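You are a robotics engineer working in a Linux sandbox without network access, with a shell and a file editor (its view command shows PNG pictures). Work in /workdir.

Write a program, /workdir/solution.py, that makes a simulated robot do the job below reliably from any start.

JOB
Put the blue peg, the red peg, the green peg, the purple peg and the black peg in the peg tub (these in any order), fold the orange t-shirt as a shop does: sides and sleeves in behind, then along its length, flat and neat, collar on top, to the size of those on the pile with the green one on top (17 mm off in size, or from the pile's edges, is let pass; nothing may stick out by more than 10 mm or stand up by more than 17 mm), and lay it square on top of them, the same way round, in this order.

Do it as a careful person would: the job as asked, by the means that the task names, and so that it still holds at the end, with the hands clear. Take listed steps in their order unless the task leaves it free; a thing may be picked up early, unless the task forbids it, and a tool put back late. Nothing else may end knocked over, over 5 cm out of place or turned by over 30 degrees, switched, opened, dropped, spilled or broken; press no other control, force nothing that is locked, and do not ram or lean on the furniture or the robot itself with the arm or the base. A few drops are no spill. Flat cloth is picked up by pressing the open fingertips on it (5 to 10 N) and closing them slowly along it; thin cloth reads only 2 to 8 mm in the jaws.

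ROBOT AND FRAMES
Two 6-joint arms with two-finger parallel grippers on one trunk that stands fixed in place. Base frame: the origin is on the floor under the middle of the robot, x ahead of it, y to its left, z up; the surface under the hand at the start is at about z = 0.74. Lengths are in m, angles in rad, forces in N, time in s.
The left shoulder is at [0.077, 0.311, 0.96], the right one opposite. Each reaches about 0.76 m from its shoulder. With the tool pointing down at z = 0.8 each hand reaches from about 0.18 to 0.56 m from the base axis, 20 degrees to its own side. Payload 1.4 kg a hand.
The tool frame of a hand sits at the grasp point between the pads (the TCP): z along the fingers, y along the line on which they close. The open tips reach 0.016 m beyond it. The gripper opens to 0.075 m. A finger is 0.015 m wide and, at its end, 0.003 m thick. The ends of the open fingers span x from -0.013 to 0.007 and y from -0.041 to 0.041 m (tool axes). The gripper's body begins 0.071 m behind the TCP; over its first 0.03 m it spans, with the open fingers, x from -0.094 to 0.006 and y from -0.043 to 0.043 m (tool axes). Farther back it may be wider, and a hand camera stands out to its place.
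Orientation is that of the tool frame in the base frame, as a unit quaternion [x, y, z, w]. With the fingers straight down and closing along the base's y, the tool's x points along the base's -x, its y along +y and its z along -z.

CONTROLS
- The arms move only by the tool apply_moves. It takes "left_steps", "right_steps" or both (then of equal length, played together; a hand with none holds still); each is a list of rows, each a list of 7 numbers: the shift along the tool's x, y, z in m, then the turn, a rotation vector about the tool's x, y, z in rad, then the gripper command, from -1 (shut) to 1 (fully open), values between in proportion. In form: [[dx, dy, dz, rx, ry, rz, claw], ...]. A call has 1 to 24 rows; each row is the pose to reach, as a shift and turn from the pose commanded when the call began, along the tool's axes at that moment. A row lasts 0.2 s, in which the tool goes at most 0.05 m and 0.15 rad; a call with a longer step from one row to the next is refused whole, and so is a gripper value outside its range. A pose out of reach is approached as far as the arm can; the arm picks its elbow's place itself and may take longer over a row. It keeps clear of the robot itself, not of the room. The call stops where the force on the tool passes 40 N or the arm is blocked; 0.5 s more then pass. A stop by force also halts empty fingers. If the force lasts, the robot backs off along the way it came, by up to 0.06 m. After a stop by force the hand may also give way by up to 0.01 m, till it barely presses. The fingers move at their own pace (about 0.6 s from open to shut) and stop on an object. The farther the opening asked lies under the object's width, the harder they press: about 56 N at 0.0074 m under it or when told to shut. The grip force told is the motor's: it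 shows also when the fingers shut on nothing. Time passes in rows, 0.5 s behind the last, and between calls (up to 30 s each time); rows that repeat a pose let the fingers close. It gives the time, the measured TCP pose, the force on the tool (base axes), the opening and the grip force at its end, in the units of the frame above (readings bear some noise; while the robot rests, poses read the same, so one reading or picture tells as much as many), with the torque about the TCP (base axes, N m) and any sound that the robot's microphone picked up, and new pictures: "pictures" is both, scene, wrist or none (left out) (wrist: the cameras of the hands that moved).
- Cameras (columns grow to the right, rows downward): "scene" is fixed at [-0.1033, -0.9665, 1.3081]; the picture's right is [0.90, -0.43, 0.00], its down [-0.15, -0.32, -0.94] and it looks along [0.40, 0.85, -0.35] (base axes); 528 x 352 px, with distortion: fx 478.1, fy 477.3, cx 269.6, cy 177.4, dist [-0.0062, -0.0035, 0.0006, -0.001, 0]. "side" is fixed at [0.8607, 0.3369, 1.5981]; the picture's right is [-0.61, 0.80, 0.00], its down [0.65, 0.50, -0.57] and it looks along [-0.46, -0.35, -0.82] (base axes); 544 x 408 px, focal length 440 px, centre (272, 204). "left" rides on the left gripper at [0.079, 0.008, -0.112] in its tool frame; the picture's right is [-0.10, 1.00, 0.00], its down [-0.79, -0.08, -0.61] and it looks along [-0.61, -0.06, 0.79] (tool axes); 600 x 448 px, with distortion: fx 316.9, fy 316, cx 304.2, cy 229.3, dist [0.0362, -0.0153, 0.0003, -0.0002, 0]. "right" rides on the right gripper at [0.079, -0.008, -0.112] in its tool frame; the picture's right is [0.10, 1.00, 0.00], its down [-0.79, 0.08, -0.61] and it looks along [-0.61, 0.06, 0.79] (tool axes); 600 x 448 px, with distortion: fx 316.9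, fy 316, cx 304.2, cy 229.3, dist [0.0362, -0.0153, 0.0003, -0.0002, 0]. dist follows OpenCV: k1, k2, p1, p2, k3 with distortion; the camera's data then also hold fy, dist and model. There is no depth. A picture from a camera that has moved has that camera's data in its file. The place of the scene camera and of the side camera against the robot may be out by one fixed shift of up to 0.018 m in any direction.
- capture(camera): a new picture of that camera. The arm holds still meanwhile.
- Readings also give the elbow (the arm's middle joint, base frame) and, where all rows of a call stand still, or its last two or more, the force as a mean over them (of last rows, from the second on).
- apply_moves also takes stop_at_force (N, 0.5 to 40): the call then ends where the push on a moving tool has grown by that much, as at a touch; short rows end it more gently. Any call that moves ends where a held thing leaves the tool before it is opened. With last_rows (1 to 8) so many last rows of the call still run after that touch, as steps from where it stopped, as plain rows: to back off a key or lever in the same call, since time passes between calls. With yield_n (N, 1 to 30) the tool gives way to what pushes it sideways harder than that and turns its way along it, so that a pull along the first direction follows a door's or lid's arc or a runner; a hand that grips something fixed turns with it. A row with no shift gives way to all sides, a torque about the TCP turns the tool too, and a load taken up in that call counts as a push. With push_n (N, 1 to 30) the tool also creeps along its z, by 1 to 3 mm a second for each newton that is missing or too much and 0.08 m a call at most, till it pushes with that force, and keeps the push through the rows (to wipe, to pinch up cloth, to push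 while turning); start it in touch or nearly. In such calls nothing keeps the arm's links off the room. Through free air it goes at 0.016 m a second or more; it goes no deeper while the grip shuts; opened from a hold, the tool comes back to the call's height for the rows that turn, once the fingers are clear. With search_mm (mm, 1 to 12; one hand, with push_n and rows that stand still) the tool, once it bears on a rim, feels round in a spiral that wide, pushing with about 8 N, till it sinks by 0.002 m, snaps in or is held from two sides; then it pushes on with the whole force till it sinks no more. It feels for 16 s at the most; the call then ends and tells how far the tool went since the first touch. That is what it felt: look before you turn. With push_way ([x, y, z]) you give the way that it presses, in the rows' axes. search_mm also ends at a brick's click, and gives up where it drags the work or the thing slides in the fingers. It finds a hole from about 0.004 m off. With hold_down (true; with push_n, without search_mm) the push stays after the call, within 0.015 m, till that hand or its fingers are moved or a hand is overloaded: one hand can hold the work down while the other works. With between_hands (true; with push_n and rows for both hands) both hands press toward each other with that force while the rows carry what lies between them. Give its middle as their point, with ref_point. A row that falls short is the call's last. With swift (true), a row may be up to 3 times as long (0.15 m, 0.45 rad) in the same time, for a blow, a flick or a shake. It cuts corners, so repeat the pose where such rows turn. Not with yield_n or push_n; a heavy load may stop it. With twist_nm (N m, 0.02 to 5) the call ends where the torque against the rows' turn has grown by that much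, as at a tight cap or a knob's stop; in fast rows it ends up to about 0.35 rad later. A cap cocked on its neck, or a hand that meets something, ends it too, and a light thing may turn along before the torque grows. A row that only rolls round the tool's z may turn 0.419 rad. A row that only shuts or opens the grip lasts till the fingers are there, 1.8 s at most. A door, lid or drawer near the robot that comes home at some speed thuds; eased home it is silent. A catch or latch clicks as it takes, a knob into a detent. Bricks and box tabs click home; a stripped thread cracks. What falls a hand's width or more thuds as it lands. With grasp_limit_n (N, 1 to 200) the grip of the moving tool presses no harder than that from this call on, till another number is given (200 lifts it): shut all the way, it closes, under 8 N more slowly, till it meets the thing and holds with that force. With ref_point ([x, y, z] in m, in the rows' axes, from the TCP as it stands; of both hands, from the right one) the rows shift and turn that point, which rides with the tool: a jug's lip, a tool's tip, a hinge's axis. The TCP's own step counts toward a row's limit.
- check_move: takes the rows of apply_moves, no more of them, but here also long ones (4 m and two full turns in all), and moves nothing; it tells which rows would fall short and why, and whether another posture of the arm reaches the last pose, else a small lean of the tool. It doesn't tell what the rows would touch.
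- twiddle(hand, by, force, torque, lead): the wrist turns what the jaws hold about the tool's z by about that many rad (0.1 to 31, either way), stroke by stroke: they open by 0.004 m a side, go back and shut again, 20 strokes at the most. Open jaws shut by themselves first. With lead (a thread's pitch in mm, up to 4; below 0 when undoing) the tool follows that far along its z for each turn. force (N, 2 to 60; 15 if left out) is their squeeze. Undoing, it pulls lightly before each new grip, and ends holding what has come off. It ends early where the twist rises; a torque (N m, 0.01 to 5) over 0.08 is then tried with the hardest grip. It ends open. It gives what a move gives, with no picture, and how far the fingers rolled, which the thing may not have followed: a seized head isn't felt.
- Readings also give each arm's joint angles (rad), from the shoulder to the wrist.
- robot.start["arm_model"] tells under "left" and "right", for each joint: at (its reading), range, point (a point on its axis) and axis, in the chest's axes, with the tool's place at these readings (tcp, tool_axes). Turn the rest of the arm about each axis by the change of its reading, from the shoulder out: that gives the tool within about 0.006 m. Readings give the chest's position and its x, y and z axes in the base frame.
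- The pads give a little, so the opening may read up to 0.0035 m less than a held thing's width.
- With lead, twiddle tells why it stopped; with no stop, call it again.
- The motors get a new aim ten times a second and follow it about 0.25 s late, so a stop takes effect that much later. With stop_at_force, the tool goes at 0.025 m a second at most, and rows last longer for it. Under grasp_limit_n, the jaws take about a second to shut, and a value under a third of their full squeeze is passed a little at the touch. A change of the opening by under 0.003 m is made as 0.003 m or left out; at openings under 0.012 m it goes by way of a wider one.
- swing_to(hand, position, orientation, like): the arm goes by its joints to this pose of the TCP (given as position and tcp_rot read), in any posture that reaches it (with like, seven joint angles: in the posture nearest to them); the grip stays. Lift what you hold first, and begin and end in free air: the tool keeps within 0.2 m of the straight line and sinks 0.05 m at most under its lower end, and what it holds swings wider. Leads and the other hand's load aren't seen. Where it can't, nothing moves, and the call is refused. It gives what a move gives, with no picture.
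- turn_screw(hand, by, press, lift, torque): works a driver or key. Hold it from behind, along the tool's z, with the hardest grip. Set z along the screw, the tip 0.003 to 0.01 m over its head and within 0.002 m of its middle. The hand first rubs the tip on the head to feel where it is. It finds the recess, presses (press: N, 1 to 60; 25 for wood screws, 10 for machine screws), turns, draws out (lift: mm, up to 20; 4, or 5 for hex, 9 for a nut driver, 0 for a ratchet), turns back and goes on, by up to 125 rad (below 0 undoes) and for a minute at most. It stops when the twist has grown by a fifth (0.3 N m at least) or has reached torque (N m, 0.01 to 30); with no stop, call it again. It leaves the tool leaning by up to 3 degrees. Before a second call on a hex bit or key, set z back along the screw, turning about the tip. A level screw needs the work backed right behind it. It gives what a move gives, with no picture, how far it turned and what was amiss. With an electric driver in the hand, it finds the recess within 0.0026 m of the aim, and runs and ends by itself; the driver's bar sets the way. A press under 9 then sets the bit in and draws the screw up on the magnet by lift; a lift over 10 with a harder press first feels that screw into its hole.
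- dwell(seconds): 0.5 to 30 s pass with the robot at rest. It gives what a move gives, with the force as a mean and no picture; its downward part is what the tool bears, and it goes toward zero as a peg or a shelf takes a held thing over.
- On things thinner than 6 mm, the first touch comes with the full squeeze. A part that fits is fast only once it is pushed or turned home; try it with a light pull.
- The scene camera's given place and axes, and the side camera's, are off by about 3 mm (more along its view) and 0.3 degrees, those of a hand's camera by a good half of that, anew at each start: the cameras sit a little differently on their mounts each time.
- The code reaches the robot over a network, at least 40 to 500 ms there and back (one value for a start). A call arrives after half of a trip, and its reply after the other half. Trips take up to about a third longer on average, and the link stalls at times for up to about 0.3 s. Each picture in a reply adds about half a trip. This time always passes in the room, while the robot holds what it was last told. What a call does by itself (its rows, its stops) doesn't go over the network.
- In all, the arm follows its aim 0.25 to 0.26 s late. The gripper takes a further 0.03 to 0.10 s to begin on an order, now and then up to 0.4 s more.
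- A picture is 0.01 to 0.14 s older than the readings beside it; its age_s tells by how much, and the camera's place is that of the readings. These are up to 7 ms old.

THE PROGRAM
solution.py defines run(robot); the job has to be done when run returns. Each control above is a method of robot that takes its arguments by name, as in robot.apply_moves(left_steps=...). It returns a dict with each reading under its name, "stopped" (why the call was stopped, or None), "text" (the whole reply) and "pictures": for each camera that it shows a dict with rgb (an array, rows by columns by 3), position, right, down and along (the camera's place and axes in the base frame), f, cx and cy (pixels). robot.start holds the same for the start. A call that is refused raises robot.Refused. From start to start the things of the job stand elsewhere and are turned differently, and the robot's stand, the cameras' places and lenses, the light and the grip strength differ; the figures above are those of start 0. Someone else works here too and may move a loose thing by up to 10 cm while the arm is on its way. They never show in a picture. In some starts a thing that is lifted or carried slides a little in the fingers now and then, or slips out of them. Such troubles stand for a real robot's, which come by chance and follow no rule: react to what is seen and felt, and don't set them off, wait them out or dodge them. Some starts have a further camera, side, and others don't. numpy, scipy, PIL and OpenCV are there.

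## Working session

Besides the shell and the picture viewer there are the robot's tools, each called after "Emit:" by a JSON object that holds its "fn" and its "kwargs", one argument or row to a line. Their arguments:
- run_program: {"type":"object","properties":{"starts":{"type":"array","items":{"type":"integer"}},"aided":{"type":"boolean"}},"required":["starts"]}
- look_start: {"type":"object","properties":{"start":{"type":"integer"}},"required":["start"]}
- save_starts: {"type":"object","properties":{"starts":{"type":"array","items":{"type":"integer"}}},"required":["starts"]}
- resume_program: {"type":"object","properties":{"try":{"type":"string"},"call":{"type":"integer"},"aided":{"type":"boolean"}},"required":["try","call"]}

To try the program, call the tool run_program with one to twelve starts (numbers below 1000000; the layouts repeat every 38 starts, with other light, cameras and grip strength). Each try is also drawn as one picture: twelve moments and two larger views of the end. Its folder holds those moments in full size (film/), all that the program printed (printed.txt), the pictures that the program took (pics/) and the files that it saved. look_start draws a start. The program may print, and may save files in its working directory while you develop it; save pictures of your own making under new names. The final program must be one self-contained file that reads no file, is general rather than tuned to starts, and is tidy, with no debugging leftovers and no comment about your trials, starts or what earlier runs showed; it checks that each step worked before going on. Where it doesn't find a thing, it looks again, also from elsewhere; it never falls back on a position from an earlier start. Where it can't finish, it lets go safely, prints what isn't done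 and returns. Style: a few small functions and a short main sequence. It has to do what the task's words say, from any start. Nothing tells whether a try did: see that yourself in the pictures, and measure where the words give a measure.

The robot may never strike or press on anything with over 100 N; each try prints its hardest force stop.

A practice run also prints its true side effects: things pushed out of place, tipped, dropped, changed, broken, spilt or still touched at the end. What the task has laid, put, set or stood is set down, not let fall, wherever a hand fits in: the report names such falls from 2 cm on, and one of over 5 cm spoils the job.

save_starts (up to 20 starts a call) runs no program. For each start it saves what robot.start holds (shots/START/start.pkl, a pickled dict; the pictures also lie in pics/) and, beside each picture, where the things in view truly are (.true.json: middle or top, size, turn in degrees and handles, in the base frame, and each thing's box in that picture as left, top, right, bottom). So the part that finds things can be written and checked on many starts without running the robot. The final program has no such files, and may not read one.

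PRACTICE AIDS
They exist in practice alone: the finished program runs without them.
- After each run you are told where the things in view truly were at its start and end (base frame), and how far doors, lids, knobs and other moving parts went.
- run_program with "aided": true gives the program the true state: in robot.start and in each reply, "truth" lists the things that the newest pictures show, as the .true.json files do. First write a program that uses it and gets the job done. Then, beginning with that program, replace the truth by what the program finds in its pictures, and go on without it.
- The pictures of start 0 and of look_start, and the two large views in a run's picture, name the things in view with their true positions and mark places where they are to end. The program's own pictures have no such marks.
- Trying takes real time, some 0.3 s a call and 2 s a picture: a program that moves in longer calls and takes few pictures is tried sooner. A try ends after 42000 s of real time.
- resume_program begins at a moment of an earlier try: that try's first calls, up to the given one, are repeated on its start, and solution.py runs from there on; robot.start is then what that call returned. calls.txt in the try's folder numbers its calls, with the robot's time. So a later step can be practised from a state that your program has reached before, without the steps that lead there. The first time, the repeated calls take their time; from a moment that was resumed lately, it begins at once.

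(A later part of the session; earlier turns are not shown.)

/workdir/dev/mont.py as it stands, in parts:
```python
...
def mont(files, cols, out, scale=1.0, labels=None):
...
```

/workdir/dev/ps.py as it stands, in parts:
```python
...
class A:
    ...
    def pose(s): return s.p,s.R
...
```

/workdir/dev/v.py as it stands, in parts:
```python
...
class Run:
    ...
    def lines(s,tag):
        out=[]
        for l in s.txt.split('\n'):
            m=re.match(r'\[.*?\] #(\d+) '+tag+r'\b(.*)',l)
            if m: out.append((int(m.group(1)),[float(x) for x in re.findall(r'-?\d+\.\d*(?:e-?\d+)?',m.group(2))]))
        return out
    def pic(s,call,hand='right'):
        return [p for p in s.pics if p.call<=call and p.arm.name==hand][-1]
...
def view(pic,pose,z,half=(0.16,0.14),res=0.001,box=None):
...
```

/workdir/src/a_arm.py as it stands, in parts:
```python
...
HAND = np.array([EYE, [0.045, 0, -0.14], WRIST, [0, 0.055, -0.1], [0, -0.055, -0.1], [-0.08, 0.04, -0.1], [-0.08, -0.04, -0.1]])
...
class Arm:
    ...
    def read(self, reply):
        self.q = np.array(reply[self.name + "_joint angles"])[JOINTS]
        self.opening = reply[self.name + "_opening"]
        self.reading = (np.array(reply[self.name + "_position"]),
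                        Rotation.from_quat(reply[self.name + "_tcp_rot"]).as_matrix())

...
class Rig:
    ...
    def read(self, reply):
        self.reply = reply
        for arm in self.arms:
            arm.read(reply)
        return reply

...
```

```bash
cd /workdir; cat dev/harness.py dev/x11.py; cat dev/w2.py; cat dev/v.py; cat dev/fk.sh; ls dev runs | head -300
```

```text
# ---------------------------------------------------------------- development harness
import os, pickle, time, traceback
np.set_printoptions(precision=4, suppress=True, linewidth=200)
T0 = time.time()
def say(*a):
    with open('dev.txt', 'a') as f:
        print('[%5.1f|%4.0f]' % (Spy.t, time.time() - T0), *[round(float(x), 4) if isinstance(x, (float, np.floating)) else x for x in a], file=f)
class Spy:
    t = 0.0
    def __init__(s, robot):
        Spy.me = s; s.r = robot; s.start = robot.start; s.Refused = robot.Refused; s.n = 0; s.log = []; s.truth = robot.start.get('truth'); s.last = robot.start
    def __getattr__(s, name):
        f = getattr(s.r, name)
        def call(**kw):
            r = f(**kw); s.n += 1
            Spy.t = r.get('t', Spy.t); s.truth = r.get('truth', s.truth)
            if 'left_opening' in r: s.last = r
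            if r.get('stopped'): say('STOPPED', s.n, r['stopped'][:90])
            elif 'out of reach' in r.get('text', ''): say('SHORT', s.n, r['text'].split('as the arm can:')[-1].split('\n')[0][:100])
            s.log.append((name, dict(kw), {k: v for k, v in r.items() if k != 'pictures'}))
            return r
        return call
def start_no():
    import re
    m = re.search(r'start(\d+)', os.getcwd()); return int(m.group(1)) if m else 0
SNAP = [0]
def ortho(pic, z=0.745, x=(0.12, 0.84), y=(-0.9, 0.15), res=0.0015):
    X, Y = np.meshgrid(np.arange(x[1], x[0], -res), np.arange(y[1], y[0], -res), indexing='ij')
    G = np.stack([X, Y, np.full(X.shape, z)], -1)
    return np.nan_to_num(np.dstack([pic.sample(pic.colour[..., k], G) for k in (2, 1, 0)]) * 215).clip(0, 255).astype(np.uint8)
def keep(im, tag):
    SNAP[0] += 1; cv2.imwrite('s%02d_%s.jpg' % (SNAP[0], tag), im, [1, 93])
def note(rig, tag, *a, arm=None, snap=False, pics=(), truth=None):
    r = Spy.me
    for t in (r.truth or []) if truth else []:
        if truth + ' t-shirt' in t['name']: a += ('TRUE', t['centre'][:2], t.get('yaw', ''))
    if arm:
        p, R = arm.pose(); g, G = arm.goal(); h = arm.name
        a += ('err', ((p - g) * 1000).round(1), 'tilt %.0f' % np.degrees(np.arccos(-R[2, 2])), 'Fz', r.last[h + '_contact_force'][2], 'open', arm.opening, 'grip', r.last[h + '_gripper_force'])
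    if pics and r.truth:
        a += tuple('top %.3f' % t['top_z'] for t in r.truth if 'orange' in t['name'])
    say('#%d' % r.n, tag, *a)
    if snap: keep(r.capture(camera=arm.name)['pictures'][arm.name]['rgb'][..., ::-1], tag)
    for p in pics: keep((p.colour[..., ::-1] * 215).clip(0, 255).astype(np.uint8), tag)
def run(robot):
    spy = Spy(robot)
    try:
        experiment(spy)
    except Exception:
        say([l for l in traceback.format_exc().split('\n') if l.startswith('Failed')], traceback.format_exc()[-700:]); print(traceback.format_exc()[-200:])
    finally:
        pickle.dump((robot.start, spy.log), open('log.pkl', 'wb'))
def save(rig, tag, **kw):
    """State for a later resume."""
    arms = {a.name: {k: v for k, v in a.__dict__.items() if k != 'obstacles'} for a in rig.arms}
    pickle.dump((rig.robot.n, arms, rig.obstacles, kw), open(tag + '.pkl', 'wb')); say('saved', tag, 'call', rig.robot.n)
def restore(robot, run, tag):
    n, arms, obstacles, kw = pickle.load(open('/workdir/runs/%s/%s.pkl' % (run, tag), 'rb'))
    rig = Rig.__new__(Rig); rig.robot, rig.obstacles, rig.arms = robot, obstacles, []
    for name in ('left', 'right'):
        a = Arm.__new__(Arm); a.__dict__.update(arms[name]); a.obstacles = obstacles; rig.arms.append(a)
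    rig.left, rig.right = rig.arms; robot.n = n
    robot.last = [r for _, _, r in pickle.load(open('/workdir/runs/%s/log.pkl' % run, 'rb'))[1][:n] if 'left_opening' in r][-1]
    return rig, kw
def note_side(rig, pile):
    arm = rig.right; p = placed(pile, (0, -0.17), 0.85)
    try:
        rig.go(arm, p, stance(arm, p, pile[2] + np.pi / 2, 0, 55, 45), OPEN)
    except Failed:
        pass
    note(rig, "side", pics=[rig.look(arm)])

def experiment(robot):
    say(time.ctime())
    job(robot)
    say('FINISHED')
# poses at which the arm met the robot's body
exec(open('/workdir/dev/v.py').read())
for d in sorted(sum((glob.glob('/workdir/runs/'+g) for g in sys.argv[1].split(',')),[])):
    st,log=pickle.load(open(d+'/log.pkl','rb')); arms={h:Arm(st,h,{}) for h in('left','right')}; seen=0
    for i,(n,kw,x) in enumerate(log):
        t=x.get('text','')
        if "robot's body" in t and seen<4:
            for h in arms:
                if h+'_steps' in kw:
                    a=arms[h]; a.read(x); p,R=a.chain(a.q)[:2]; B=p+HAND@R.T
                    g=box_distance(B,(0,0,0),(0.33,1.02),0.85)-BULK
                    print(d[-12:],i+1,h[0],'tip',p.round(3),'yaw %.0f tilt %.0f'%(np.degrees(angle(-R[:,0])),np.degrees(np.arccos(-R[2,2]))),'gaps',(g*1e3).round(),'cam',B[0].round(3),'wrist',B[2].round(3),'q',np.degrees(a.q).round(),re.findall(r'row (\d+): the arm would[^;]*; short by ([\d.]+)',t)[:1],len(kw[h+'_steps']))
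            seen+=1
"""Helpers: load a run with its calibration; ortho views."""
import re
exec(open('/workdir/src/a_arm.py').read()+open('/workdir/src/b_see.py').read())
exec(open('/workdir/dev/ld.py').read())
class Run:
    def __init__(s,name):
        s.d=glob.glob('/workdir/runs/'+name)[-1]; s.name=s.d.split('/')[-1].replace('start','')
        s.st,s.arms,s.pics,s.log=load_run(s.d); s.txt=open(s.d+'/dev.txt').read()
        f=glob.glob(s.d+'/strip.pkl')+glob.glob(s.d+'/found.pkl')
        if f:
            A=pickle.load(open(f[0],'rb'))[1]
            for h,a in s.arms.items(): a.errors,a.shift=A[h]['errors'],A[h]['shift']
    def lines(s,tag):
        out=[]
        for l in s.txt.split('\n'):
            m=re.match(r'\[.*?\] #(\d+) '+tag+r'\b(.*)',l)
            if m: out.append((int(m.group(1)),[float(x) for x in re.findall(r'-?\d+\.\d*(?:e-?\d+)?',m.group(2))]))
        return out
    def pic(s,call,hand='right'):
        return [p for p in s.pics if p.call<=call and p.arm.name==hand][-1]
    def truth(s,call,name):
        for _,_,r in s.log[:call][::-1]:
            for t in r.get('truth') or []:
                if name in t['name']: return t
def view(pic,pose,z,half=(0.16,0.14),res=0.001,box=None):
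    U,V=np.meshgrid(np.arange(half[0],-half[0],-res),np.arange(half[1],-half[1],-res),indexing='ij')
    Gd=placed(pose,np.stack([U,V],-1),z); hid=pic.hidden; pic.__dict__['hidden']=np.zeros_like(hid)
    im=np.nan_to_num(np.dstack([pic.sample(pic.colour[...,k],Gd) for k in (2,1,0)])*215).clip(0,255).astype(np.uint8); pic.__dict__['hidden']=hid
    if box is not None:
        for g,col in ((0,(255,0,0)),(0.01,(0,0,255))):
            cv2.rectangle(im,(int((half[1]-box[1]/2-g)/res),int((half[0]-box[0]/2-g)/res)),(int((half[1]+box[1]/2+g)/res),int((half[0]+box[0]/2+g)/res)),col,1)
    return im
python3 dev/fake.py "$@" >/dev/null; for n in "$@"; do echo $n $(tail -n 2 /tmp/fake_start$n/dev.txt | cut -c1-130 | tr '\n' ' '); done
dev:
a.png
b.png
b1.py
b2.py
b3.py
b4.py
base.py
c1.py
c2.py
c3.py
c4.py
c5.py
cal.pkl
cal.py
dry.py
e1.py
e2.py
fake.py
fit.py
fk.sh
geo.py
h1.py
h2.py
h3.py
h4.py
h5.py
h6.py
h7.py
h8.py
h9.py
half.npy
hand_left.npy
hand_right.npy
harness.py
homes.pkl
kin.py
kin0.py
lay.py
ld.py
lib0.py
m.py
mont.py
o.png
p1.py
p10.py
p11.py
p12.py
p2.py
p3.py
p4.py
p5.py
p6.py
p7.py
p8.py
p9.py
plot.py
ps.py
q1.py
q2.py
q3.py
q4.py
q5.py
r1.py
r2.py
r3.py
r4.py
r5.py
r6.py
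r7.py
r8.py
r9.py
replay.py
scene0.png
side0.png
side1.png
src_007
t1.py
t2.py
t3.py
t4.py
t5.py
t6.py
t7.py
t8.py
v.py
v1.py
v2.py
v3.py
v4.py
v5.py
v6.py
v7.py
w1.py
w2.py
x1.py
x10.py
x11.py
x12.py
x2.py
x3.py
x4.py
x5.py
x6.py
x7.py
x8.py
x9.py
x_common.py

runs:
003_start2
004_start2
005_start12
005_start16
005_start2
005_start24
005_start28
005_start9
006_start112
006_start150
006_start188
006_start226
006_start264
006_start302
006_start340
006_start36
006_start74
007_start10
007_start12
007_start13
007_start16
007_start17
007_start22
007_start24
007_start26
007_start27
007_start34
007_start6
007_start9
008_start0
008_start1
008_start11
008_start15
008_start17
008_start21
008_start23
008_start27
008_start28
008_start30
008_start33
008_start35
009_start1
010_start1
011_start1
012_start17
013_start0
013_start1
013_start10
013_start11
013_start17
013_start21
013_start24
013_start25
013_start27
013_start33
013_start34
013_start35
014_start35
015_start340
016_start38
016_start39
016_start48
016_start49
016_start55
016_start59
016_start62
016_start63
016_start65
016_start71
016_start72
016_start73
017_start100
017_start101
017_start103
017_start109
017_start110
017_start111
017_start76
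017_start77
017_start86
017_start87
017_start93
017_start97
018_start1000
019_start116
019_start117
019_start118
019_start119
019_start123
019_start126
019_start127
019_start130
019_start136
019_start137
019_start142
019_start144
020_start158
020_start159
020_start160
020_start166
020_start167
020_start170
020_start171
020_start172
020_start178
020_start181
020_start183
020_start184
021_start11
021_start12
021_start14
021_start19
021_start24
021_start26
021_start28
021_start3
021_start30
021_start34
021_start36
021_start37
022_start190
022_start195
022_start199
022_start201
022_start204
022_start209
022_start216
022_start218
022_start222
022_start224
022_start227
022_start378
```

```bash
cd /workdir; grep -n -B6 -A5 "STOPPED" runs/022_start201/dev.txt | cut -c1-220; echo ------; grep -n -B5 -A5 "STOPPED" runs/022_start190/dev.txt | cut -c1-220; echo; grep -c "" runs/022*/dev.txt; grep -h "NOT DONE" runs/022*/dev.txt | cut -c1-250
```

```text
72-[423.2|2880] #228 packet [ 0.4664 -0.1896 -0.019 ] [0.2228 0.1924] fit [0.2099 0.1858] 0.0008 TRUE [0.455, -0.189]  top 0.775
73-[423.2|2880] saved packet call 228
74-[435.3|2935] #233 touch err [-0.7 -0.7 -6.4] tilt 0 Fz 7.4 open 0.0749 grip 0.2
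75-[444.9|3443] #235 dragged [-0.0053  0.0092 -0.0027] err [ 4.5 -9.9 -3.7] tilt 1 Fz 6.2 open 0.0749 grip 0.2
76-[448.5|3537] #238 packet [ 0.3962 -0.0147  3.103 ] [0.23   0.2029] fit [0.2152 0.1971] 0.001 TRUE [0.408, -0.018]  top 0.773
77-[458.2|3569] #243 pile [ 0.5545 -0.7898 -0.2558] TRUE [0.564, -0.784] -106.0
78:[468.8|3610] STOPPED 249 stopped in row 6 (right hand): the arm was blocked (hand on something outside); the comman
79-[470.5|3620] #251 touch err [ 0.8 -0.9  0.6] tilt 53 Fz 1.3 open 0.0749 grip 0.0
80-[482.8|3694] #254 dragged [0.0065 0.007  0.0183] err [  1.  -14.8  -3.8] tilt 4 Fz 5.5 open 0.0749 grip 0.9
81-[498.3|3747] #260 pile [ 0.4102 -0.314  -0.2441] TRUE [0.415, -0.316] -105.0
82-[509.8|3782] #266 touch err [ 3.2 -0.9 -2.8] tilt 1 Fz 9.8 open 0.0749 grip 0.1
83-[512.2|3797] #267 dragged [-0.0067  0.0078 -0.0025] err [ 9.9 -8.7 -0.3] tilt 3 Fz 6.2 open 0.0749 grip 0.1
------
1-[  0.0|   0] Wed Dec 30 17:09:28 2026
2-[ 23.3|  63] #14 found right [ 0.3299 -0.2759 -0.0056] err 0.6036 offs [ 0.0068  0.0552 -0.7356  1.6163  1.5589  2.6403] [ 0.0036 -0.0011 -0.0042] [0.     0.     0.0019]
3-[ 45.0| 114] #26 found left [ 0.3368 -0.2778  0.0033] err 0.4585 offs [ 0.0227  0.358   0.9084  0.1684 -0.8131 -0.5094] [-0.0007 -0.0008  0.0007] [-0.      0.      0.0005]
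4-[ 60.9| 152] #33 blue [0.3453 0.1921 0.1281] [0.342  0.1901 0.138 ]
5:[ 66.8| 166] STOPPED 36 stopped in row 4 (left hand): the force on the tool passed its limit at 40 N (the readings
6-[ 68.4| 170] #38 grip err [-0.2 -0.5  0. ] tilt 34 Fz 1.8 open 0.046 grip 0.0
7-[ 73.2| 186] #41 tub [0.6563 0.1012 2.9794] [0.6556 0.1013 2.9895] err [ 2.2 -0.5  2. ] tilt 19 Fz -2.1 open 0.0196 grip 55.9
8-[ 78.0| 201] #44 down [0.6578 0.0858 0.749 ] err [-0.6  1.   0.9] tilt 35 Fz 1.6 open 0.0196 grip 56.0
9-[ 84.4| 218] #47 red [ 0.4284 -0.0208  0.3718] [ 0.4277 -0.0243  0.395 ]
10-[ 90.8| 233] #50 grip err [-2.   1.  -0.8] tilt 35 Fz 3.2 open 0.02 grip 56.9

runs/022_start190/dev.txt:181
runs/022_start195/dev.txt:158
runs/022_start199/dev.txt:179
runs/022_start201/dev.txt:184
runs/022_start204/dev.txt:146
runs/022_start209/dev.txt:182
runs/022_start216/dev.txt:179
runs/022_start218/dev.txt:198
runs/022_start222/dev.txt:173
runs/022_start224/dev.txt:157
runs/022_start227/dev.txt:187
runs/022_start378/dev.txt:89
[706.7|6298] #381 NOT DONE ['lay it square on the pile'] the shirt measures [0.227 0.196] m and lies up to 0.021 m off the pile's edges
[683.8|6093] #417 NOT DONE ['lay it square on the pile'] the shirt measures [0.214 0.179] m and lies up to 0.031 m off the pile's edges
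[472.8|1949] #242 NOT DONE ['fold the t-shirt', 'lay it square on the pile'] a side of the shirt would not stay folded in
```

```bash
cd /workdir; cat dev/v3.py; cat dev/v1.py; cat dev/p11.py dev/fit.py; cat dev/p6.py
```

```text
exec(open('/workdir/dev/v.py').read())
F=[];L=[]
for d in sorted(glob.glob('/workdir/runs/'+sys.argv[1])):
    r=Run(d.split('/')[-1]); laid=r.lines('LAID')
    if not laid: continue
    pile=[v for c,v in r.lines('pile') if c<laid[0][0]][-1][:3]
    F+=[view(r.pic(laid[0][0]),pile,0.797,box=(0.229,0.189),res=0.0008,half=(0.145,0.125))]; L+=[r.name+' %.3f'%r.truth(laid[0][0],'orange')['top_z']]
mont(F,5,'/workdir/dev/a.png',1,L)
exec(open('/workdir/dev/v.py').read())
F=[];L=[]
for d in sys.argv[1:]:
    r=Run(d); P=r.lines('packet'); laid=r.lines('LAID')
    if not laid: continue
    pile=[v for c,v in r.lines('pile') if c<laid[0][0]][-1][:3]; before=[x for x in P if x[0]<laid[0][0]][-1]
    F+=[view(r.pic(P[0][0]),P[0][1][:3],0.752,box=(0.229,0.189)),view(r.pic(before[0]),before[1][:3],0.752,box=(0.229,0.189)),view(r.pic(laid[0][0]),pile,0.792,box=(0.229,0.189))]
    L+=[r.name+' folded',r.name+' turned',r.name+' laid']
mont(F,6,'/workdir/dev/a.png',1,L)
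exec(open('/workdir/dev/v.py').read())
A=[];N=[]
for d in sorted(sum((glob.glob('/workdir/runs/'+g) for g in sys.argv[1].split(',')),[])):
    r=Run(d.split('/')[-1])
    if not r.lines('LAID') or r.name in sys.argv[2:]: continue
    c,l=r.lines('LAID')[0]; pc=r.lines('probe')[-1][0]; dn=[k for k,v in r.lines('down') if pc<k<c][-1]
    kc,pk=[(k,v) for k,v in r.lines('packet') if pc<k<c-8][-1]; o0=r.truth(kc,'orange'); pile=np.array([v for k,v in r.lines('pile') if k<c][-1][:3])
    g0=r.truth(dn,'green t'); P=np.r_[g0['centre'][:2],rad(g0['yaw']+90)]; o=r.truth(dn,'orange')
    def st(o,P):
        C=local(P,o['corners']); f=C[C[:,0].argsort()[:2]].mean(0); own=local(P,o['own_corners'])
        return np.array([local(P,o['neck'])-f,own[:2].mean(0)-f,own[2:].mean(0)-f,f,local(P,o['centre'])])*1e3
    a,b=st(o0,pk[:3]),st(o,P); a[:,1]*=-1
    g=[v for k,v in r.lines('grip (?:right|left)') if pc<k<c][-2:]
    sh=[v for k,v in r.lines('shut') if pc<k<c][-2:]; to=[v for k,v in r.lines('touch') if pc<k<c][-2:]
    pr={h:r.lines('probe '+h)[-1][1] for h in('right','left')}
    def q(k,h): return np.array([x for _,_,x in r.log[:k] if 'left_opening' in x][-1][h+'_joint angles'])[JOINTS]
    ks=[k for k,v in r.lines('shut') if pc<k<c][-2]; kt=[k for k,v in r.lines('touch') if pc<k<c][-2]
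    S,T=([local(pk[:3],r.arms[h].corrected(q(k,h))[0])*1e3 for h in('right','left')] for k in(ks,kt)); E=[local(pile,r.arms[h].corrected(q(dn,h))[0])*1e3 for h in('right','left')]
    A.append([*(b-a)[:3,1],*(b-a)[:3,0],b[0,0]+b[3,0],b[3,0],b[3,1],b[4,0],b[4,1],T[1][0]-T[0][0],S[1][0]-S[0][0],E[0][0]-E[1][0],(pr['right'][0]-pr['left'][0])*1e3,(g[0][2]-g[1][2])*1e3,(sh[0][0]+sh[1][0])/2,(g[0][2]+g[1][2])*500,(pr['right'][0]+pr['left'][0])*500,(E[0][0]+E[1][0])/2,(E[0][1]+E[1][1])/2,(pr['right'][1]+pr['left'][1])*500,pk[3]*1e3,a[0,0],(sh[0][2]-sh[1][2])]); N.append(r.name)
A=np.array(A); T='neckv hemv slvv necku hemu slvu NECK FOLD foldv ctru ctrv touch pick lay probe hover shutc hovc probc layc layv probv len n0 dz'.split()
print('        ',' '.join(t.rjust(5) for t in T))
for n,a in zip(N,A): print(n.ljust(8),' '.join('%5.0f'%x for x in a))
print('mean    ',' '.join('%5.1f'%x for x in A.mean(0))); print('sd      ',' '.join('%5.1f'%x for x in A.std(0)))
pickle.dump((A,T,N),open('/tmp/A11.pkl','wb'))
import pickle,numpy as np,sys,itertools
A,T,N=pickle.load(open('/tmp/A11.pkl','rb'))
def fit(y,k):
    Y=A[:,T.index(y)]; X=np.c_[np.ones(len(A)),A[:,[T.index(x) for x in k]]]; w=np.linalg.lstsq(X,Y,rcond=None)[0]; H=X@np.linalg.pinv(X); e=(Y-X@w)/(1-H.diagonal())
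    return np.sqrt((e**2).mean()),k,w.round(2)
for y in sys.argv[2:]:
    V=sys.argv[1].split(',')
    R=sorted((fit(y,k) for n in range(0,5) for k in itertools.combinations(V,n)),key=lambda r:r[0])
    print(y,'sd %.1f'%A[:,T.index(y)].std())
    for r in R[:4]: print('   %.1f'%r[0],r[1],r[2])
exec(open('/workdir/dev/v.py').read())
for d in sorted(glob.glob('/workdir/runs/'+sys.argv[1])):
    r=Run(d.split('/')[-1])
    if not r.lines('LAID'): continue
    c,l=r.lines('LAID')[0]; o=r.truth(c,'orange'); g=r.truth(c,'green t'); cr=r.truth(c,'cream')
    pose=np.r_[g['centre'][:2],rad(g['yaw']+90)]
    C=(local(pose,o['corners'])*1e3).round().astype(int)
    print(r.name,'ctr',(local(pose,o['centre'])*1e3).round(),'corners',C.tolist(),'z',[round((k[2]-0.782)*1e3) for k in o['corners']],'neck',(local(pose,o['neck'])*1e3).round(),'own',(local(pose,o['own_corners'])*1e3).round().astype(int).tolist(),'cream',(local(pose,cr['centre'])*1e3).round(),'seen',(np.array(l[:2])*1e3).round())
print(o,g)
```

```bash
cd /workdir; python3 - <<'E'
exec(open('/workdir/dev/v.py').read())
r=Run('022_start190')
for i in range(32,39):
    n,kw,x=r.log[i]
    print(i+1,n,[len(v) if isinstance(v,list) else v for v in kw.values()], x.get('left_position'), x.get('left_contact_force'), x.get('left_opening'))
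    if x.get('stopped'): print(x['text'][:900]); print(np.round(kw['left_steps'],4))
a=r.arms['left']
for i in (34,35,37):
    a.read(r.log[i][2]); p,R=a.pose(); print(i+1,p,np.degrees(a.q).round(), (p+HAND@R.T).round(3))
print('----')
r=Run('022_start201')
for i in range(243,252):
    n,kw,x=r.log[i]
    print(i+1,n,[len(v) if isinstance(v,list) else v for v in kw.values()][:1], x.get('right_position'), x.get('right_contact_force'), x.get('right_opening'), np.degrees(x.get('right_joint angles',[0])).round())
    if x.get('stopped'): print(x['text'][:900]); print(np.round(kw['right_steps'],4))
E
python3 dev/p11.py '019*,020*,022*' 020_171 019_117 022_216; python3 dev/fit.py touch,pick,lay,probe,hover,dz,probv,layv neckv
```

```text
33 capture ['left'] None None None
34 apply_moves [13] [0.3172, 0.1906, 0.7783] [0.9, 0.5, 1.3] 0.046
35 apply_moves [1] [0.3314, 0.1839, 0.7843] [-1.1, 0.6, -1.0] 0.046
36 apply_moves [8] [0.3207, 0.1896, 0.76] [-2.5, 0.4, 5.0] 0.0458
t: 66.8
left_position: [0.3207, 0.1896, 0.76]
left_tcp_rot: [-0.074, 0.95, 0.025, 0.303]
left_contact_force: [-2.5, 0.4, 5.0]
left_wrist_torque: [-0.19, -0.05, -0.07]
left_opening: 0.0458
left_gripper_force: 0.0
left_joint angles: [0.539, 0.274, 0.0, 2.667, -0.297, 1.955, 0.599]
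left_elbow: [0.138, 0.2532, 1.2142]
right_position: [0.2784, -0.4243, 1.0139]
right_tcp_rot: [-0.027, 0.998, 0.004, 0.06]
right_contact_force: [-0.2, 0.2, 0.2]
right_wrist_torque: [0.0, -0.02, -0.05]
right_opening: 0.075
right_gripper_force: 0.2
right_joint angles: [-0.471, -0.021, 0.0, 1.698, 1.363, 1.508, -0.524]
right_elbow: [0.073, -0.3059, 1.2239]
left joints allow a turn about the tool's z of: [2.793, -1.396]
chest position: [-0.0002, 0.0, 0.9599]
chest axes: [[1.0, 0.0, 0.0002], [0.0, 1.0, 0.0], [-0.0002, 0.0, 1.0]]
stops so far: 1, the hardest at 40 N
stopped in row 4 (left hand): the force on the tool pa
[[ 0.0294  0.0157  0.0097 -0.0394  0.0569  0.0293  0.2267]
 [ 0.0366  0.0179  0.0151 -0.0423  0.0609  0.0311  0.2267]
 [ 0.0418  0.0186  0.0209 -0.0424  0.0608  0.0311  0.2267]
 [ 0.0418  0.0186  0.0209 -0.0424  0.0608  0.0311  0.2267]
 [ 0.0418  0.0186  0.0209 -0.0424  0.0608  0.0311 -1.    ]
 [ 0.0418  0.0186  0.0209 -0.0424  0.0608  0.0311 -1.    ]
 [ 0.0418  0.0186  0.0209 -0.0424  0.0608  0.0311 -1.    ]
 [ 0.0418  0.0186  0.0209 -0.0424  0.0608  0.0311 -1.    ]]
37 swing_to ['left', 3, 4, 7] [0.3205, 0.1893, 0.7601] [-0.8, -0.4, 1.7] 0.0459
38 swing_to ['right', 3, 4, 7] [0.3205, 0.1893, 0.7601] [-0.7, 1.4, 1.8] 0.046
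39 apply_moves [4] [0.3263, 0.1865, 0.869] [0.2, 1.0, -2.5] 0.0196
35 [0.343  0.1907 0.7718] [ 31.  10. 151. -12. 112.  34.] [[0.203 0.171 0.828]
 [0.226 0.174 0.86 ]
 [0.271 0.182 0.944]
 [0.278 0.237 0.853]
 [0.293 0.129 0.854]
 [0.344 0.232 0.899]
 [0.356 0.153 0.9  ]]
36 [0.3319 0.1969 0.748 ] [ 31.  16. 153. -17. 112.  34.] [[0.194 0.176 0.809]
 [0.218 0.179 0.839]
 [0.265 0.185 0.922]
 [0.269 0.242 0.832]
 [0.285 0.133 0.83 ]
 [0.337 0.236 0.876]
 [0.349 0.157 0.875]]
38 [0.3317 0.1964 0.748 ] [ 31.  16. 153. -17. 112.  34.] [[0.194 0.176 0.809]
 [0.218 0.179 0.839]
 [0.265 0.184 0.922]
 [0.269 0.242 0.832]
 [0.285 0.133 0.83 ]
 [0.337 0.236 0.876]
 [0.348 0.157 0.875]]
----
244 apply_moves [17] [0.5406, -0.7286, 0.8364] [0.4, -0.5, 1.1] 0.0749 [-44.  62.   0.  53.  18.  80.  -3.]
245 apply_moves [2] [0.5493, -0.7372, 0.8056] [-6.7, 7.3, 0.6] 0.0749 [-44.  69.   0.  47.  18.  81.  -3.]
246 apply_moves [1] [0.5547, -0.7398, 0.8133] [-6.7, 6.4, 0.8] 0.0749 [-44.  69.   0.  45.  18.  81.  -3.]
247 apply_moves [1] [0.5544, -0.7393, 0.8103] [-1.3, 0.1, 2.4] 0.0749 [-44.  69.   0.  45.  17.  81.  -3.]
248 apply_moves [1] [0.5536, -0.738, 0.8071] [0.6, -0.6, 1.8] 0.0749 [-44.  69.   0.  46.  17.  81.  -3.]
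249 apply_moves [6] [0.5606, -0.744, 0.7906] [1.3, -0.8, 1.7] 0.0749 [-44.  71.   0.  48.  10.  81.  -3.]
t: 468.8
left_position: [0.2693, 0.3022, 1.014]
left_tcp_rot: [0.016, 0.999, 0.001, 0.049]
left_contact_force: [0.0, -0.8, -0.1]
left_wrist_torque: [0.02, 0.0, -0.02]
left_opening: 0.0749
left_gripper_force: 0.1
left_joint angles: [-0.002, -0.15, 0.0, 1.817, 1.379, 1.571, -0.035]
left_elbow: [0.0401, 0.3, 1.2207]
right_position: [0.5606, -0.744, 0.7906]
right_tcp_rot: [0.28, 0.858, -0.101, 0.418]
right_contact_force: [1.3, -0.8, 1.7]
right_wrist_torque: [0.1, -0.03, 0.04]
right_opening: 0.0749
right_gripper_force: 0.2
right_joint angles: [-0.763, 1.246, 0.0, 0.836, 0.182, 1.408, -0.054]
right_elbow: [0.255, -0.4868, 1.0439]
right joints allow a turn about the tool's z of: [2.094, -1.92]
chest position: [0.0001, -0.0, 0.9599]
chest axes: [[1.0, 0.0, 0.0], [0.0, 1.0, -0.0001], [0.0, 0.0001, 1.0]]
stops so far: 1
stopped in row 6 (right hand): the arm was blocked (hand on something outside)
[[ 0.0057 -0.0005  0.0049  0.0001 -0.     -0.0001  1.    ]
 [ 0.0113 -0.0009  0.0097 -0.     -0.     -0.0001  1.    ]
 [ 0.017  -0.0014  0.0146 -0.0001 -0.     -0.      1.    ]
 [ 0.0226 -0.0018  0.0194 -0.0002 -0.     -0.      1.    ]
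 [ 0.0583 -0.0017  0.0233  0.0013  0.0936  0.0128  1.    ]
 [ 0.0939 -0.0017  0.0273  0.0027  0.1872  0.0256  1.    ]]
250 swing_to ['left'] [0.5614, -0.7449, 0.7918] [0.9, -1.8, 1.2] 0.0749 [-44.  71.   0.  48.  10.  81.  -3.]
251 swing_to ['right'] [0.5616, -0.7453, 0.792] [-1.5, 1.5, 1.3] 0.0749 [-44.  72.   0.  48.  10.  81.  -3.]
252 apply_moves [24] [0.4726, -0.4947, 0.7872] [3.5, -3.9, 4.1] 0.0749 [-25.  38.   0. 101.  14.  92.   3.]
         neckv  hemv  slvv necku  hemu  slvu  NECK  FOLD foldv  ctru  ctrv touch  pick   lay probe hover shutc  hovc probc  layc  layv probv   len    n0    dz
019_116     -3     7    -2    -8   -29    12   121   -78    -8     7    -5    -0     0    -5    -4     2    15    -6     2   -75    -8    -3   223   207    -1
019_118     13    -7     3   -12   -29     2   111   -70   -10     5    -6     7    11    -6    -4     3    13    -9     3   -69   -11    -4   220   193    -0
019_123    -18   -13   -14   -24   -34    -2   103   -76     3    -3    -5   -13   -13     1   -12    -6     7    -1     8   -68   -16    -9   222   203    -1
019_126     -7    -1     2   -13   -23     4   115   -82     1    -2     0    -3    -6    -3   -12     2     9    -5     7   -75   -10    -4   235   210    -3
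019_127    -23     4     2   -12   -29    10   112   -77     1     3    -2   -17   -24    -1   -12    -5    12    -3     7   -71   -10    -4   226   201    -4
019_130    -13    -4    -9   -17   -25     1   108   -78    -0     2    -3    -1    -2    -5    -2     6    12    -5    -3   -79    -6    -3   223   202    -6
019_136    -33   -11   -10     2   -37    23   119   -79    -5    -1    -9    -8   -12     4     3     2    14   -12     0   -77    -5    -2   234   196    -5
019_137      8    -3     6   -17   -40     3    98   -84    -6   -11    -2    10     9    -3    -1    10     6    -7     5   -72   -13    -7   225   200    -5
019_142    -12   -12    -5   -15   -28     1   102   -87    -4    -8   -10    -2    -2    -1     2     5    11    -6     0   -79    -7    -3   226   203    -1
020_158     16    -0     6   -22   -45     5   102   -81    -6    -6     2    -5    -7     1    -5    -1    11    -2     2   -76    -2     2   226   205     2
020_159     11   -10     3   -15   -35     5   113   -74    -8     4    -9     5     3    -3    -1    11    10   -12     1   -73   -10    -5   223   203    -3
020_160     19     5     8    -8   -46    12   115   -74    -8     2    -2    -2     2    -6    -9     1    13    -5     6   -71    -6    -3   220   198     1
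020_166      0    12    -3   -19   -47    -0   113   -66    -5     4     2     1     0    -3     0     5    10   -11     2   -64    -0     2   228   198     4
020_167     -0    29    21    -7   -21    25   118   -72    -7     9    -3    -3    -3   -11   -11     1    12    -9     9   -65    -7    -6   234   197    -0
020_170    -12     6    -2   -15   -29    -6   104   -85     0    -6    -5    -9    -8    -3   -12    -2     6    -2     7   -70    -7    -3   225   204    -4
020_172     -3    -9    -3   -10   -30     7   107   -81    -4    -3    -7    -0    -3     3    -3     9    11   -10     0   -74    -8    -4   226   197     1
020_178    -14    17     6   -25   -43    -4   101   -74     2    -4    -5   -14   -18    -8   -22   -14     7    -4     7   -63   -10    -7   220   200    -8
020_181      5    19     4   -23   -46    -9   105   -71    -3     0     0     3     3    16    16    20     3   -13    -7   -77   -13    -5   222   199    -8
020_183     -5     4    -3   -12   -33     6   113   -83    -2    -4    -4    -2    -5    -7   -11     1     9    -3     5   -72    -7    -5   228   208     0
020_184    -11    -5    -6   -14   -29     4   122   -70    -2     8    -9     9     7    -2     4    13    11    -5     2   -73    -9    -4   220   205     1
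022_190      6    15     0    -7   -32     6   112   -91    -6   -11    -4    -2    -2    -0    -5     1     9    -6     4   -80    -8    -7   232   211     0
022_195     11    21     4   -20   -31    -6   101   -70    -1    -2     8    -7    -4     0   -11     8     8    -5     7   -65    -6    -5   226   190     2
022_199     -4    -5    -7   -24   -65    -4    93   -81     2   -17     3    -8    -7   -13   -16    -4     8    -2     7   -66    -4    -7   217   198    -2
022_201      1     2     2    -7   -26     6   109   -88    -8   -10    -7    -2    -3    -6    -6     5    12    -9     4   -79    -7    -4   229   205    -0
022_204    -10     4    -8    -7   -24     9   106   -84    -8    -3   -10    -3    -3     2    -1    14    13   -16    -0   -78     0     1   223   197     5
022_209     -1    12    -3   -10   -32    11   107   -80     1    -6     1   -12   -16     4   -14     1     9    -3     7   -69   -10   -10   226   196    -8
022_218    -12    -6    -5    -6   -45    19   109   -88    -5    -8    -2    -1    -2     4     3     6    10   -11    -3   -82    -4    -3   230   203    -4
022_222     30    25    15   -30   -38    -6   101   -73    -4    -7     4     4     5     5     7    12    11    -9     2   -74    -6    -5   222   204    -1
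022_224     -4    14    -8   -15   -33     2    95   -85     2   -12    -3    -1    -0     0    -4    -2     9    -9     6   -75    -4    -4   229   195    -2
022_227     12    -5     5   -19   -42    -1   113   -77     5    -5    10     1    -1    -4    -3     0     8   -13     3   -79    -3    -3   235   209    -1
mean      -1.9   3.5  -0.0 -14.4 -34.9   4.6 108.2 -78.6  -3.0  -2.8  -2.7  -2.5  -3.3  -1.8  -4.9   3.5  10.0  -7.0   3.3 -73.0  -7.2  -4.2 225.9 201.2  -1.7
sd        13.2  11.3   7.3   6.9   9.4   8.1   7.3   6.3   4.0   6.2   4.9   6.4   7.5   5.4   7.7   6.7   2.7   3.9   3.7   5.1   3.6   2.7   4.7   4.9   3.3
neckv sd 13.2
   10.4 ('pick', 'lay', 'probe') [-0.2   1.91  1.31 -1.44]
   10.7 ('touch', 'pick', 'lay', 'probe') [ 0.09 -0.51  2.26  1.24 -1.33]
   10.7 ('pick', 'lay', 'probe', 'layv') [ 4.51  2.02  1.56 -1.65  0.69]
   10.8 ('pick', 'lay', 'probe', 'dz') [ 0.27  1.86  1.34 -1.43  0.33]
```

```bash
cd /workdir; ls runs/022_start222/*.jpg | tail -42 | xargs -n1 basename | tr '\n' ' '; sed -n '/saved near/,/saved laid/p' runs/022_start222/dev.txt | cut -c1-170; cat dev/ld.py dev/mont.py | head -60
```

```text
s18_carried.jpg s19_carried.jpg s20_carried.jpg s21_carried.jpg s22_carried.jpg s23_base.jpg s24_carried.jpg s25_carried.jpg s26_packet.jpg s27_packet.jpg s28_packet.jpg s29_touch.jpg s30_touch.jpg s31_shut.jpg s32_shut.jpg s33_carried.jpg s34_carried.jpg s35_carried.jpg s36_carried.jpg s37_carried.jpg s38_carried.jpg s39_carried.jpg s40_carried.jpg s41_carried.jpg s42_carried.jpg s43_packet.jpg s44_side.jpg s45_pushed.jpg s46_packet.jpg s47_pushed.jpg s48_packet.jpg s49_packet.jpg s50_pushed.jpg s51_packet.jpg s52_packet.jpg s53_pushed.jpg s54_packet.jpg s55_packet.jpg s56_pushed.jpg s57_packet.jpg s58_pushed.jpg s59_packet.jpg [435.0|3288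] saved near call 258
[442.1|3313] #261 packet [ 0.342  -0.0101  3.1456] [0.2217 0.1815] fit [0.2148 0.1724] 0.0019 TRUE [0.344, -0.008]  top 0.782
[444.4|3321] #263 grip right [-0.1102  0.0686] offset [-0.0024  0.0106  0.    ]
[449.1|3337] #265 grip left [-0.1012 -0.0671] offset [-0.0148 -0.0037  0.    ]
[454.1|3546] #270 touch err [-0.1  0.4  0.8] tilt 25 Fz 6.8 open 0.042 grip 0.7
[454.1|3550] #271 touch err [-0.7  0.4  1.9] tilt 25 Fz 9.1 open 0.0415 grip 0.1
[456.4|3702] #273 shut err [11.5  1.8  3.1] tilt 25 Fz 3.8 open 0.0075 grip 31.8
[456.4|3707] #274 shut err [10.  -1.1  4.5] tilt 26 Fz 5.5 open 0.0061 grip 34.1
[456.4|3713] #275 deeper [0.0001 0.0007]
[457.9|3782] #276 carried True err [ 7.5  3.3 -0. ] tilt 30 Fz 0.2 open 0.0072 grip 30.6
[457.9|3787] #277 carried True err [ 9.  -2.6 -1.4] tilt 30 Fz 0.7 open 0.0061 grip 33.1
[461.4|3955] #279 carried True err [-0.   3.5 -1.5] tilt 31 Fz -2.7 open 0.0075 grip 30.5
[461.4|3958] #280 carried True err [ 2.2 -1.8 -3.4] tilt 31 Fz -3.2 open 0.0055 grip 59.0
[461.4|3962] #281 far 0.04
[466.9|4174] #282 carried True err [-0.1  4.7 -3.1] tilt 32 Fz 1.2 open 0.007 grip 28.6
[466.9|4178] #283 carried True err [-0.3  0.1 -1.7] tilt 52 Fz -1.7 open 0.0052 grip 59.3
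[470.5|4332] #285 carried True err [2.2 4.6 0. ] tilt 28 Fz -1.2 open 0.007 grip 28.6
[470.5|4336] #286 carried True err [ -0.9   0.  -11.3] tilt 31 Fz 0.2 open 0.0052 grip 59.3
[471.8|4424] #288 carried True err [-2.9  7.   0.7] tilt 33 Fz 0.1 open 0.007 grip 29.0
[471.8|4428] #289 carried True err [ 7.6  0.  -3.2] tilt 33 Fz 0.8 open 0.0052 grip 59.0
[473.5|4543] #292 down err [-0.6 -0.6 -1.6] tilt 33 Fz -0.8 open 0.0052 grip 59.3
[473.5|4543] #292 down err [ 0.   0.8 -0.3] tilt 33 Fz -0.3 open 0.007 grip 29.4
[485.0|4670] #296 packet [ 0.3827 -0.2276  0.1544] [0.2347 0.1798] fit [0.2073 0.166 ] 0.0015 TRUE [0.379, -0.235]  top 0.826
[485.0|4670] #296 LAID [-0.0041  0.008 ] 4.4353 [0.2347 0.1798]
[485.0|4670] saved laid call 296
"""Loads a try's pictures as Picture objects. exec after the solution's code."""
import pickle, glob, json, os, sys
sys.path.insert(0,'/workdir/dev'); from mont import mont
np.set_printoptions(precision=4,suppress=True,linewidth=190)
def load_run(d):
    if not d.startswith('/'): d=glob.glob('/workdir/runs/'+d)[-1]
    st, log = pickle.load(open(d + '/log.pkl', 'rb'))
    arms = {h: Arm(st, h, {}) for h in ('left', 'right')}
    files = sorted(f for f in glob.glob(d + '/pics/*.png') if not os.path.basename(f).startswith('000'))
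    pics = []
    for i, (name, kw, r) in enumerate(log):
        if 'left_joint angles' in r:
            for a in arms.values(): a.read(r)
        if name == 'capture':
            f = files.pop(0); assert kw['camera'] in f, (f, kw)
            if kw['camera'] not in arms: continue
            data = json.load(open(f[:-4] + '.json')); data['rgb'] = cv2.imread(f)[..., ::-1].copy()
            p = Picture(data, arms[kw['camera']]); p.call = i + 1; p.truth = r.get('truth'); p.file = f; p.rgb=data['rgb']
            pics.append(p)
    return st, arms, pics, log
def shirt_of(truth):
    c = np.array([t for t in truth if 'orange' in t['name']][0]['own_corners'])[:, :2]
    v = (c[1] - c[0]) + (c[2] - c[3]); return np.r_[(c[0] + c[1]) / 2, angle(v) - np.pi / 2]
def load_005(s):
    d = f'/workdir/runs/005_start{s}'; st = pickle.load(open(d + '/start.pkl', 'rb')); L = pickle.load(open(d + '/log.pkl', 'rb'))
    arms = {h: Arm(st, h, {}) for h in ('left', 'right')}; pics = []
    for tag, cmd, r in L:
        for a in arms.values(): a.read(r)
        for h, p in r.get('pictures', {}).items():
            if h in arms: pics.append(Picture(p, arms[h])); pics[-1].truth = r.get('truth'); pics[-1].rgb=p['rgb']
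    return st, arms, pics
import sys, cv2, numpy as np
def mont(files, cols, out, scale=1.0, labels=None):
    ims=[]
    for i,f in enumerate(files):
        im=cv2.imread(f) if isinstance(f,str) else f.copy()
        if im is None: continue
        if scale!=1: im=cv2.resize(im,None,fx=scale,fy=scale,interpolation=cv2.INTER_AREA if scale<1 else cv2.INTER_CUBIC)
        lab=labels[i] if labels else (f[-28:] if isinstance(f,str) else str(i))
        cv2.putText(im,lab,(3,14),cv2.FONT_HERSHEY_SIMPLEX,0.45,(0,0,0),3)
        cv2.putText(im,lab,(3,14),cv2.FONT_HERSHEY_SIMPLEX,0.45,(0,255,255),1)
        ims.append(im)
    h=max(i.shape[0] for i in ims); w=max(i.shape[1] for i in ims)
    rows=(len(ims)+cols-1)//cols
    M=np.zeros((rows*h,cols*w,3),np.uint8)
    for k,im in enumerate(ims):
        r,c=divmod(k,cols); M[r*h:r*h+im.shape[0],c*w:c*w+im.shape[1]]=im
    cv2.imwrite(out,M)
if __name__=='__main__':
    mont(sys.argv[4:],int(sys.argv[2]),sys.argv[1],float(sys.argv[3]))
```

```bash
cd /workdir/runs/022_start222; python3 ../../dev/mont.py ../../dev/a.png 4 0.66 s35_carried.jpg s36_carried.jpg s37_carried.jpg s38_carried.jpg s39_carried.jpg s40_carried.jpg s41_carried.jpg s42_carried.jpg s28_packet.jpg s43_packet.jpg s44_side.jpg s59_packet.jpg
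```

```text
(no output)
```

View /workdir/dev/a.png

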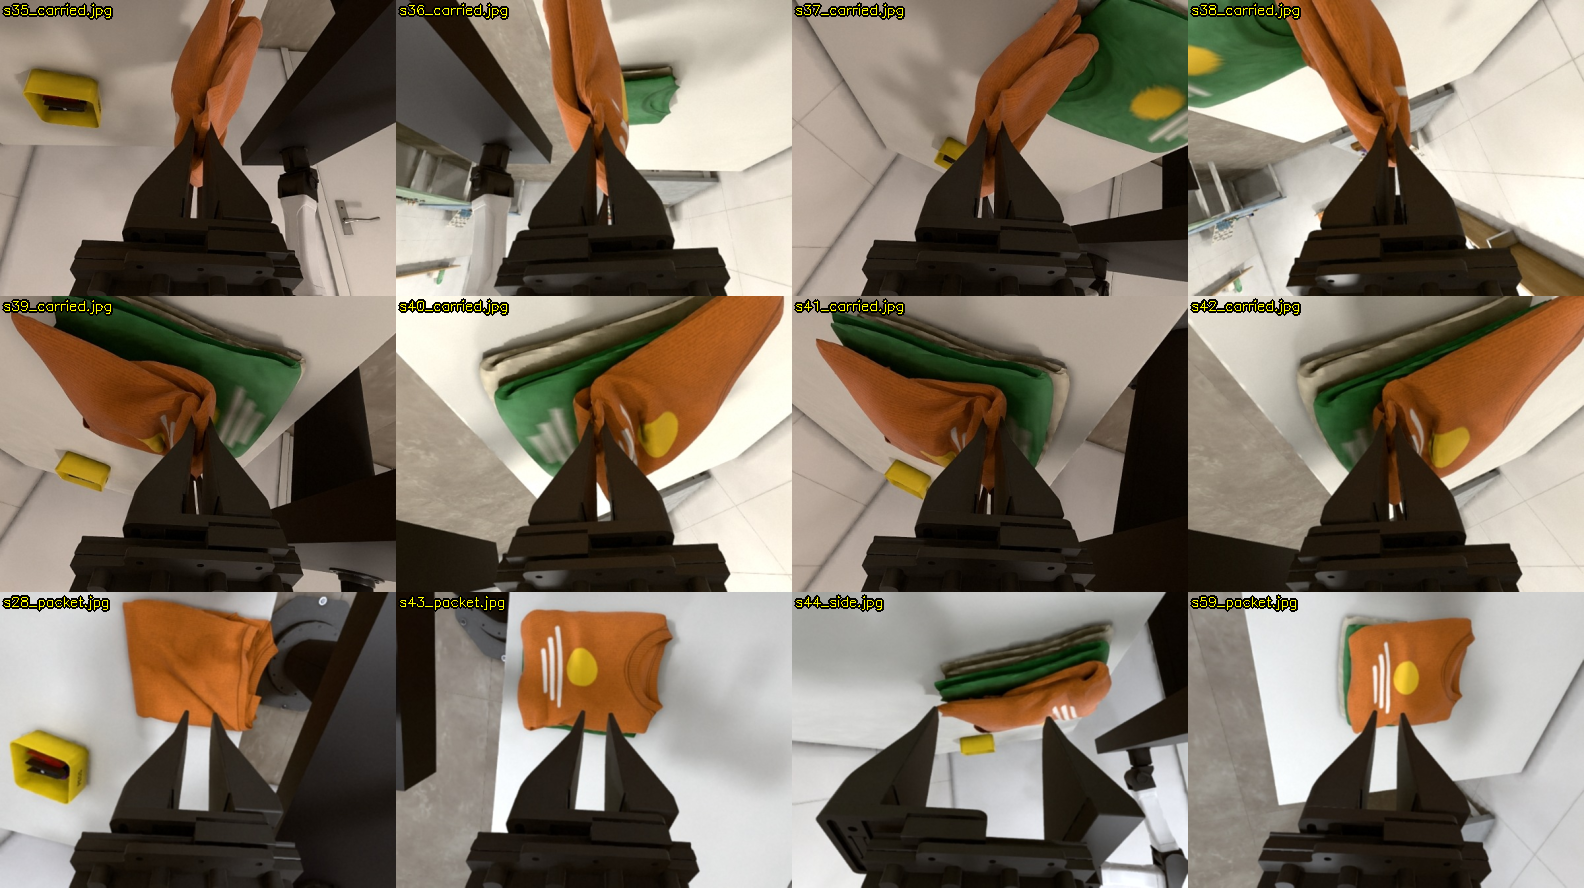

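```bash
cd /workdir; cat > dev/y1.py <<'E'
# ortho views of the last carry pictures
exec(open('/workdir/dev/v.py').read())
F=[];L=[]
for n in sys.argv[2:]:
    r=Run(n); c,l=r.lines('LAID')[0]; pile=np.array([v for k,v in r.lines('pile') if k<c][-1][:3])
    ks=[k for k,v in r.lines('carried') if k<c]; k=ks[-1-2*int(sys.argv[1])]+1
    for h in('left','right'):
        F.append(view(r.pic(k,h),pile,0.785,half=(0.17,0.15),box=(0.229,0.189))); L.append(r.name+' '+h)
    F.append(view(r.pic(c),pile,0.797,half=(0.17,0.15),box=(0.229,0.189))); L.append('laid')
mont(F,6,'/workdir/dev/a.png',0.9,L)
E
python3 dev/y1.py 0 022_start222 022_start195 019_start136 019_start127 022_start201 020_start160
```

```text
(no output)
```

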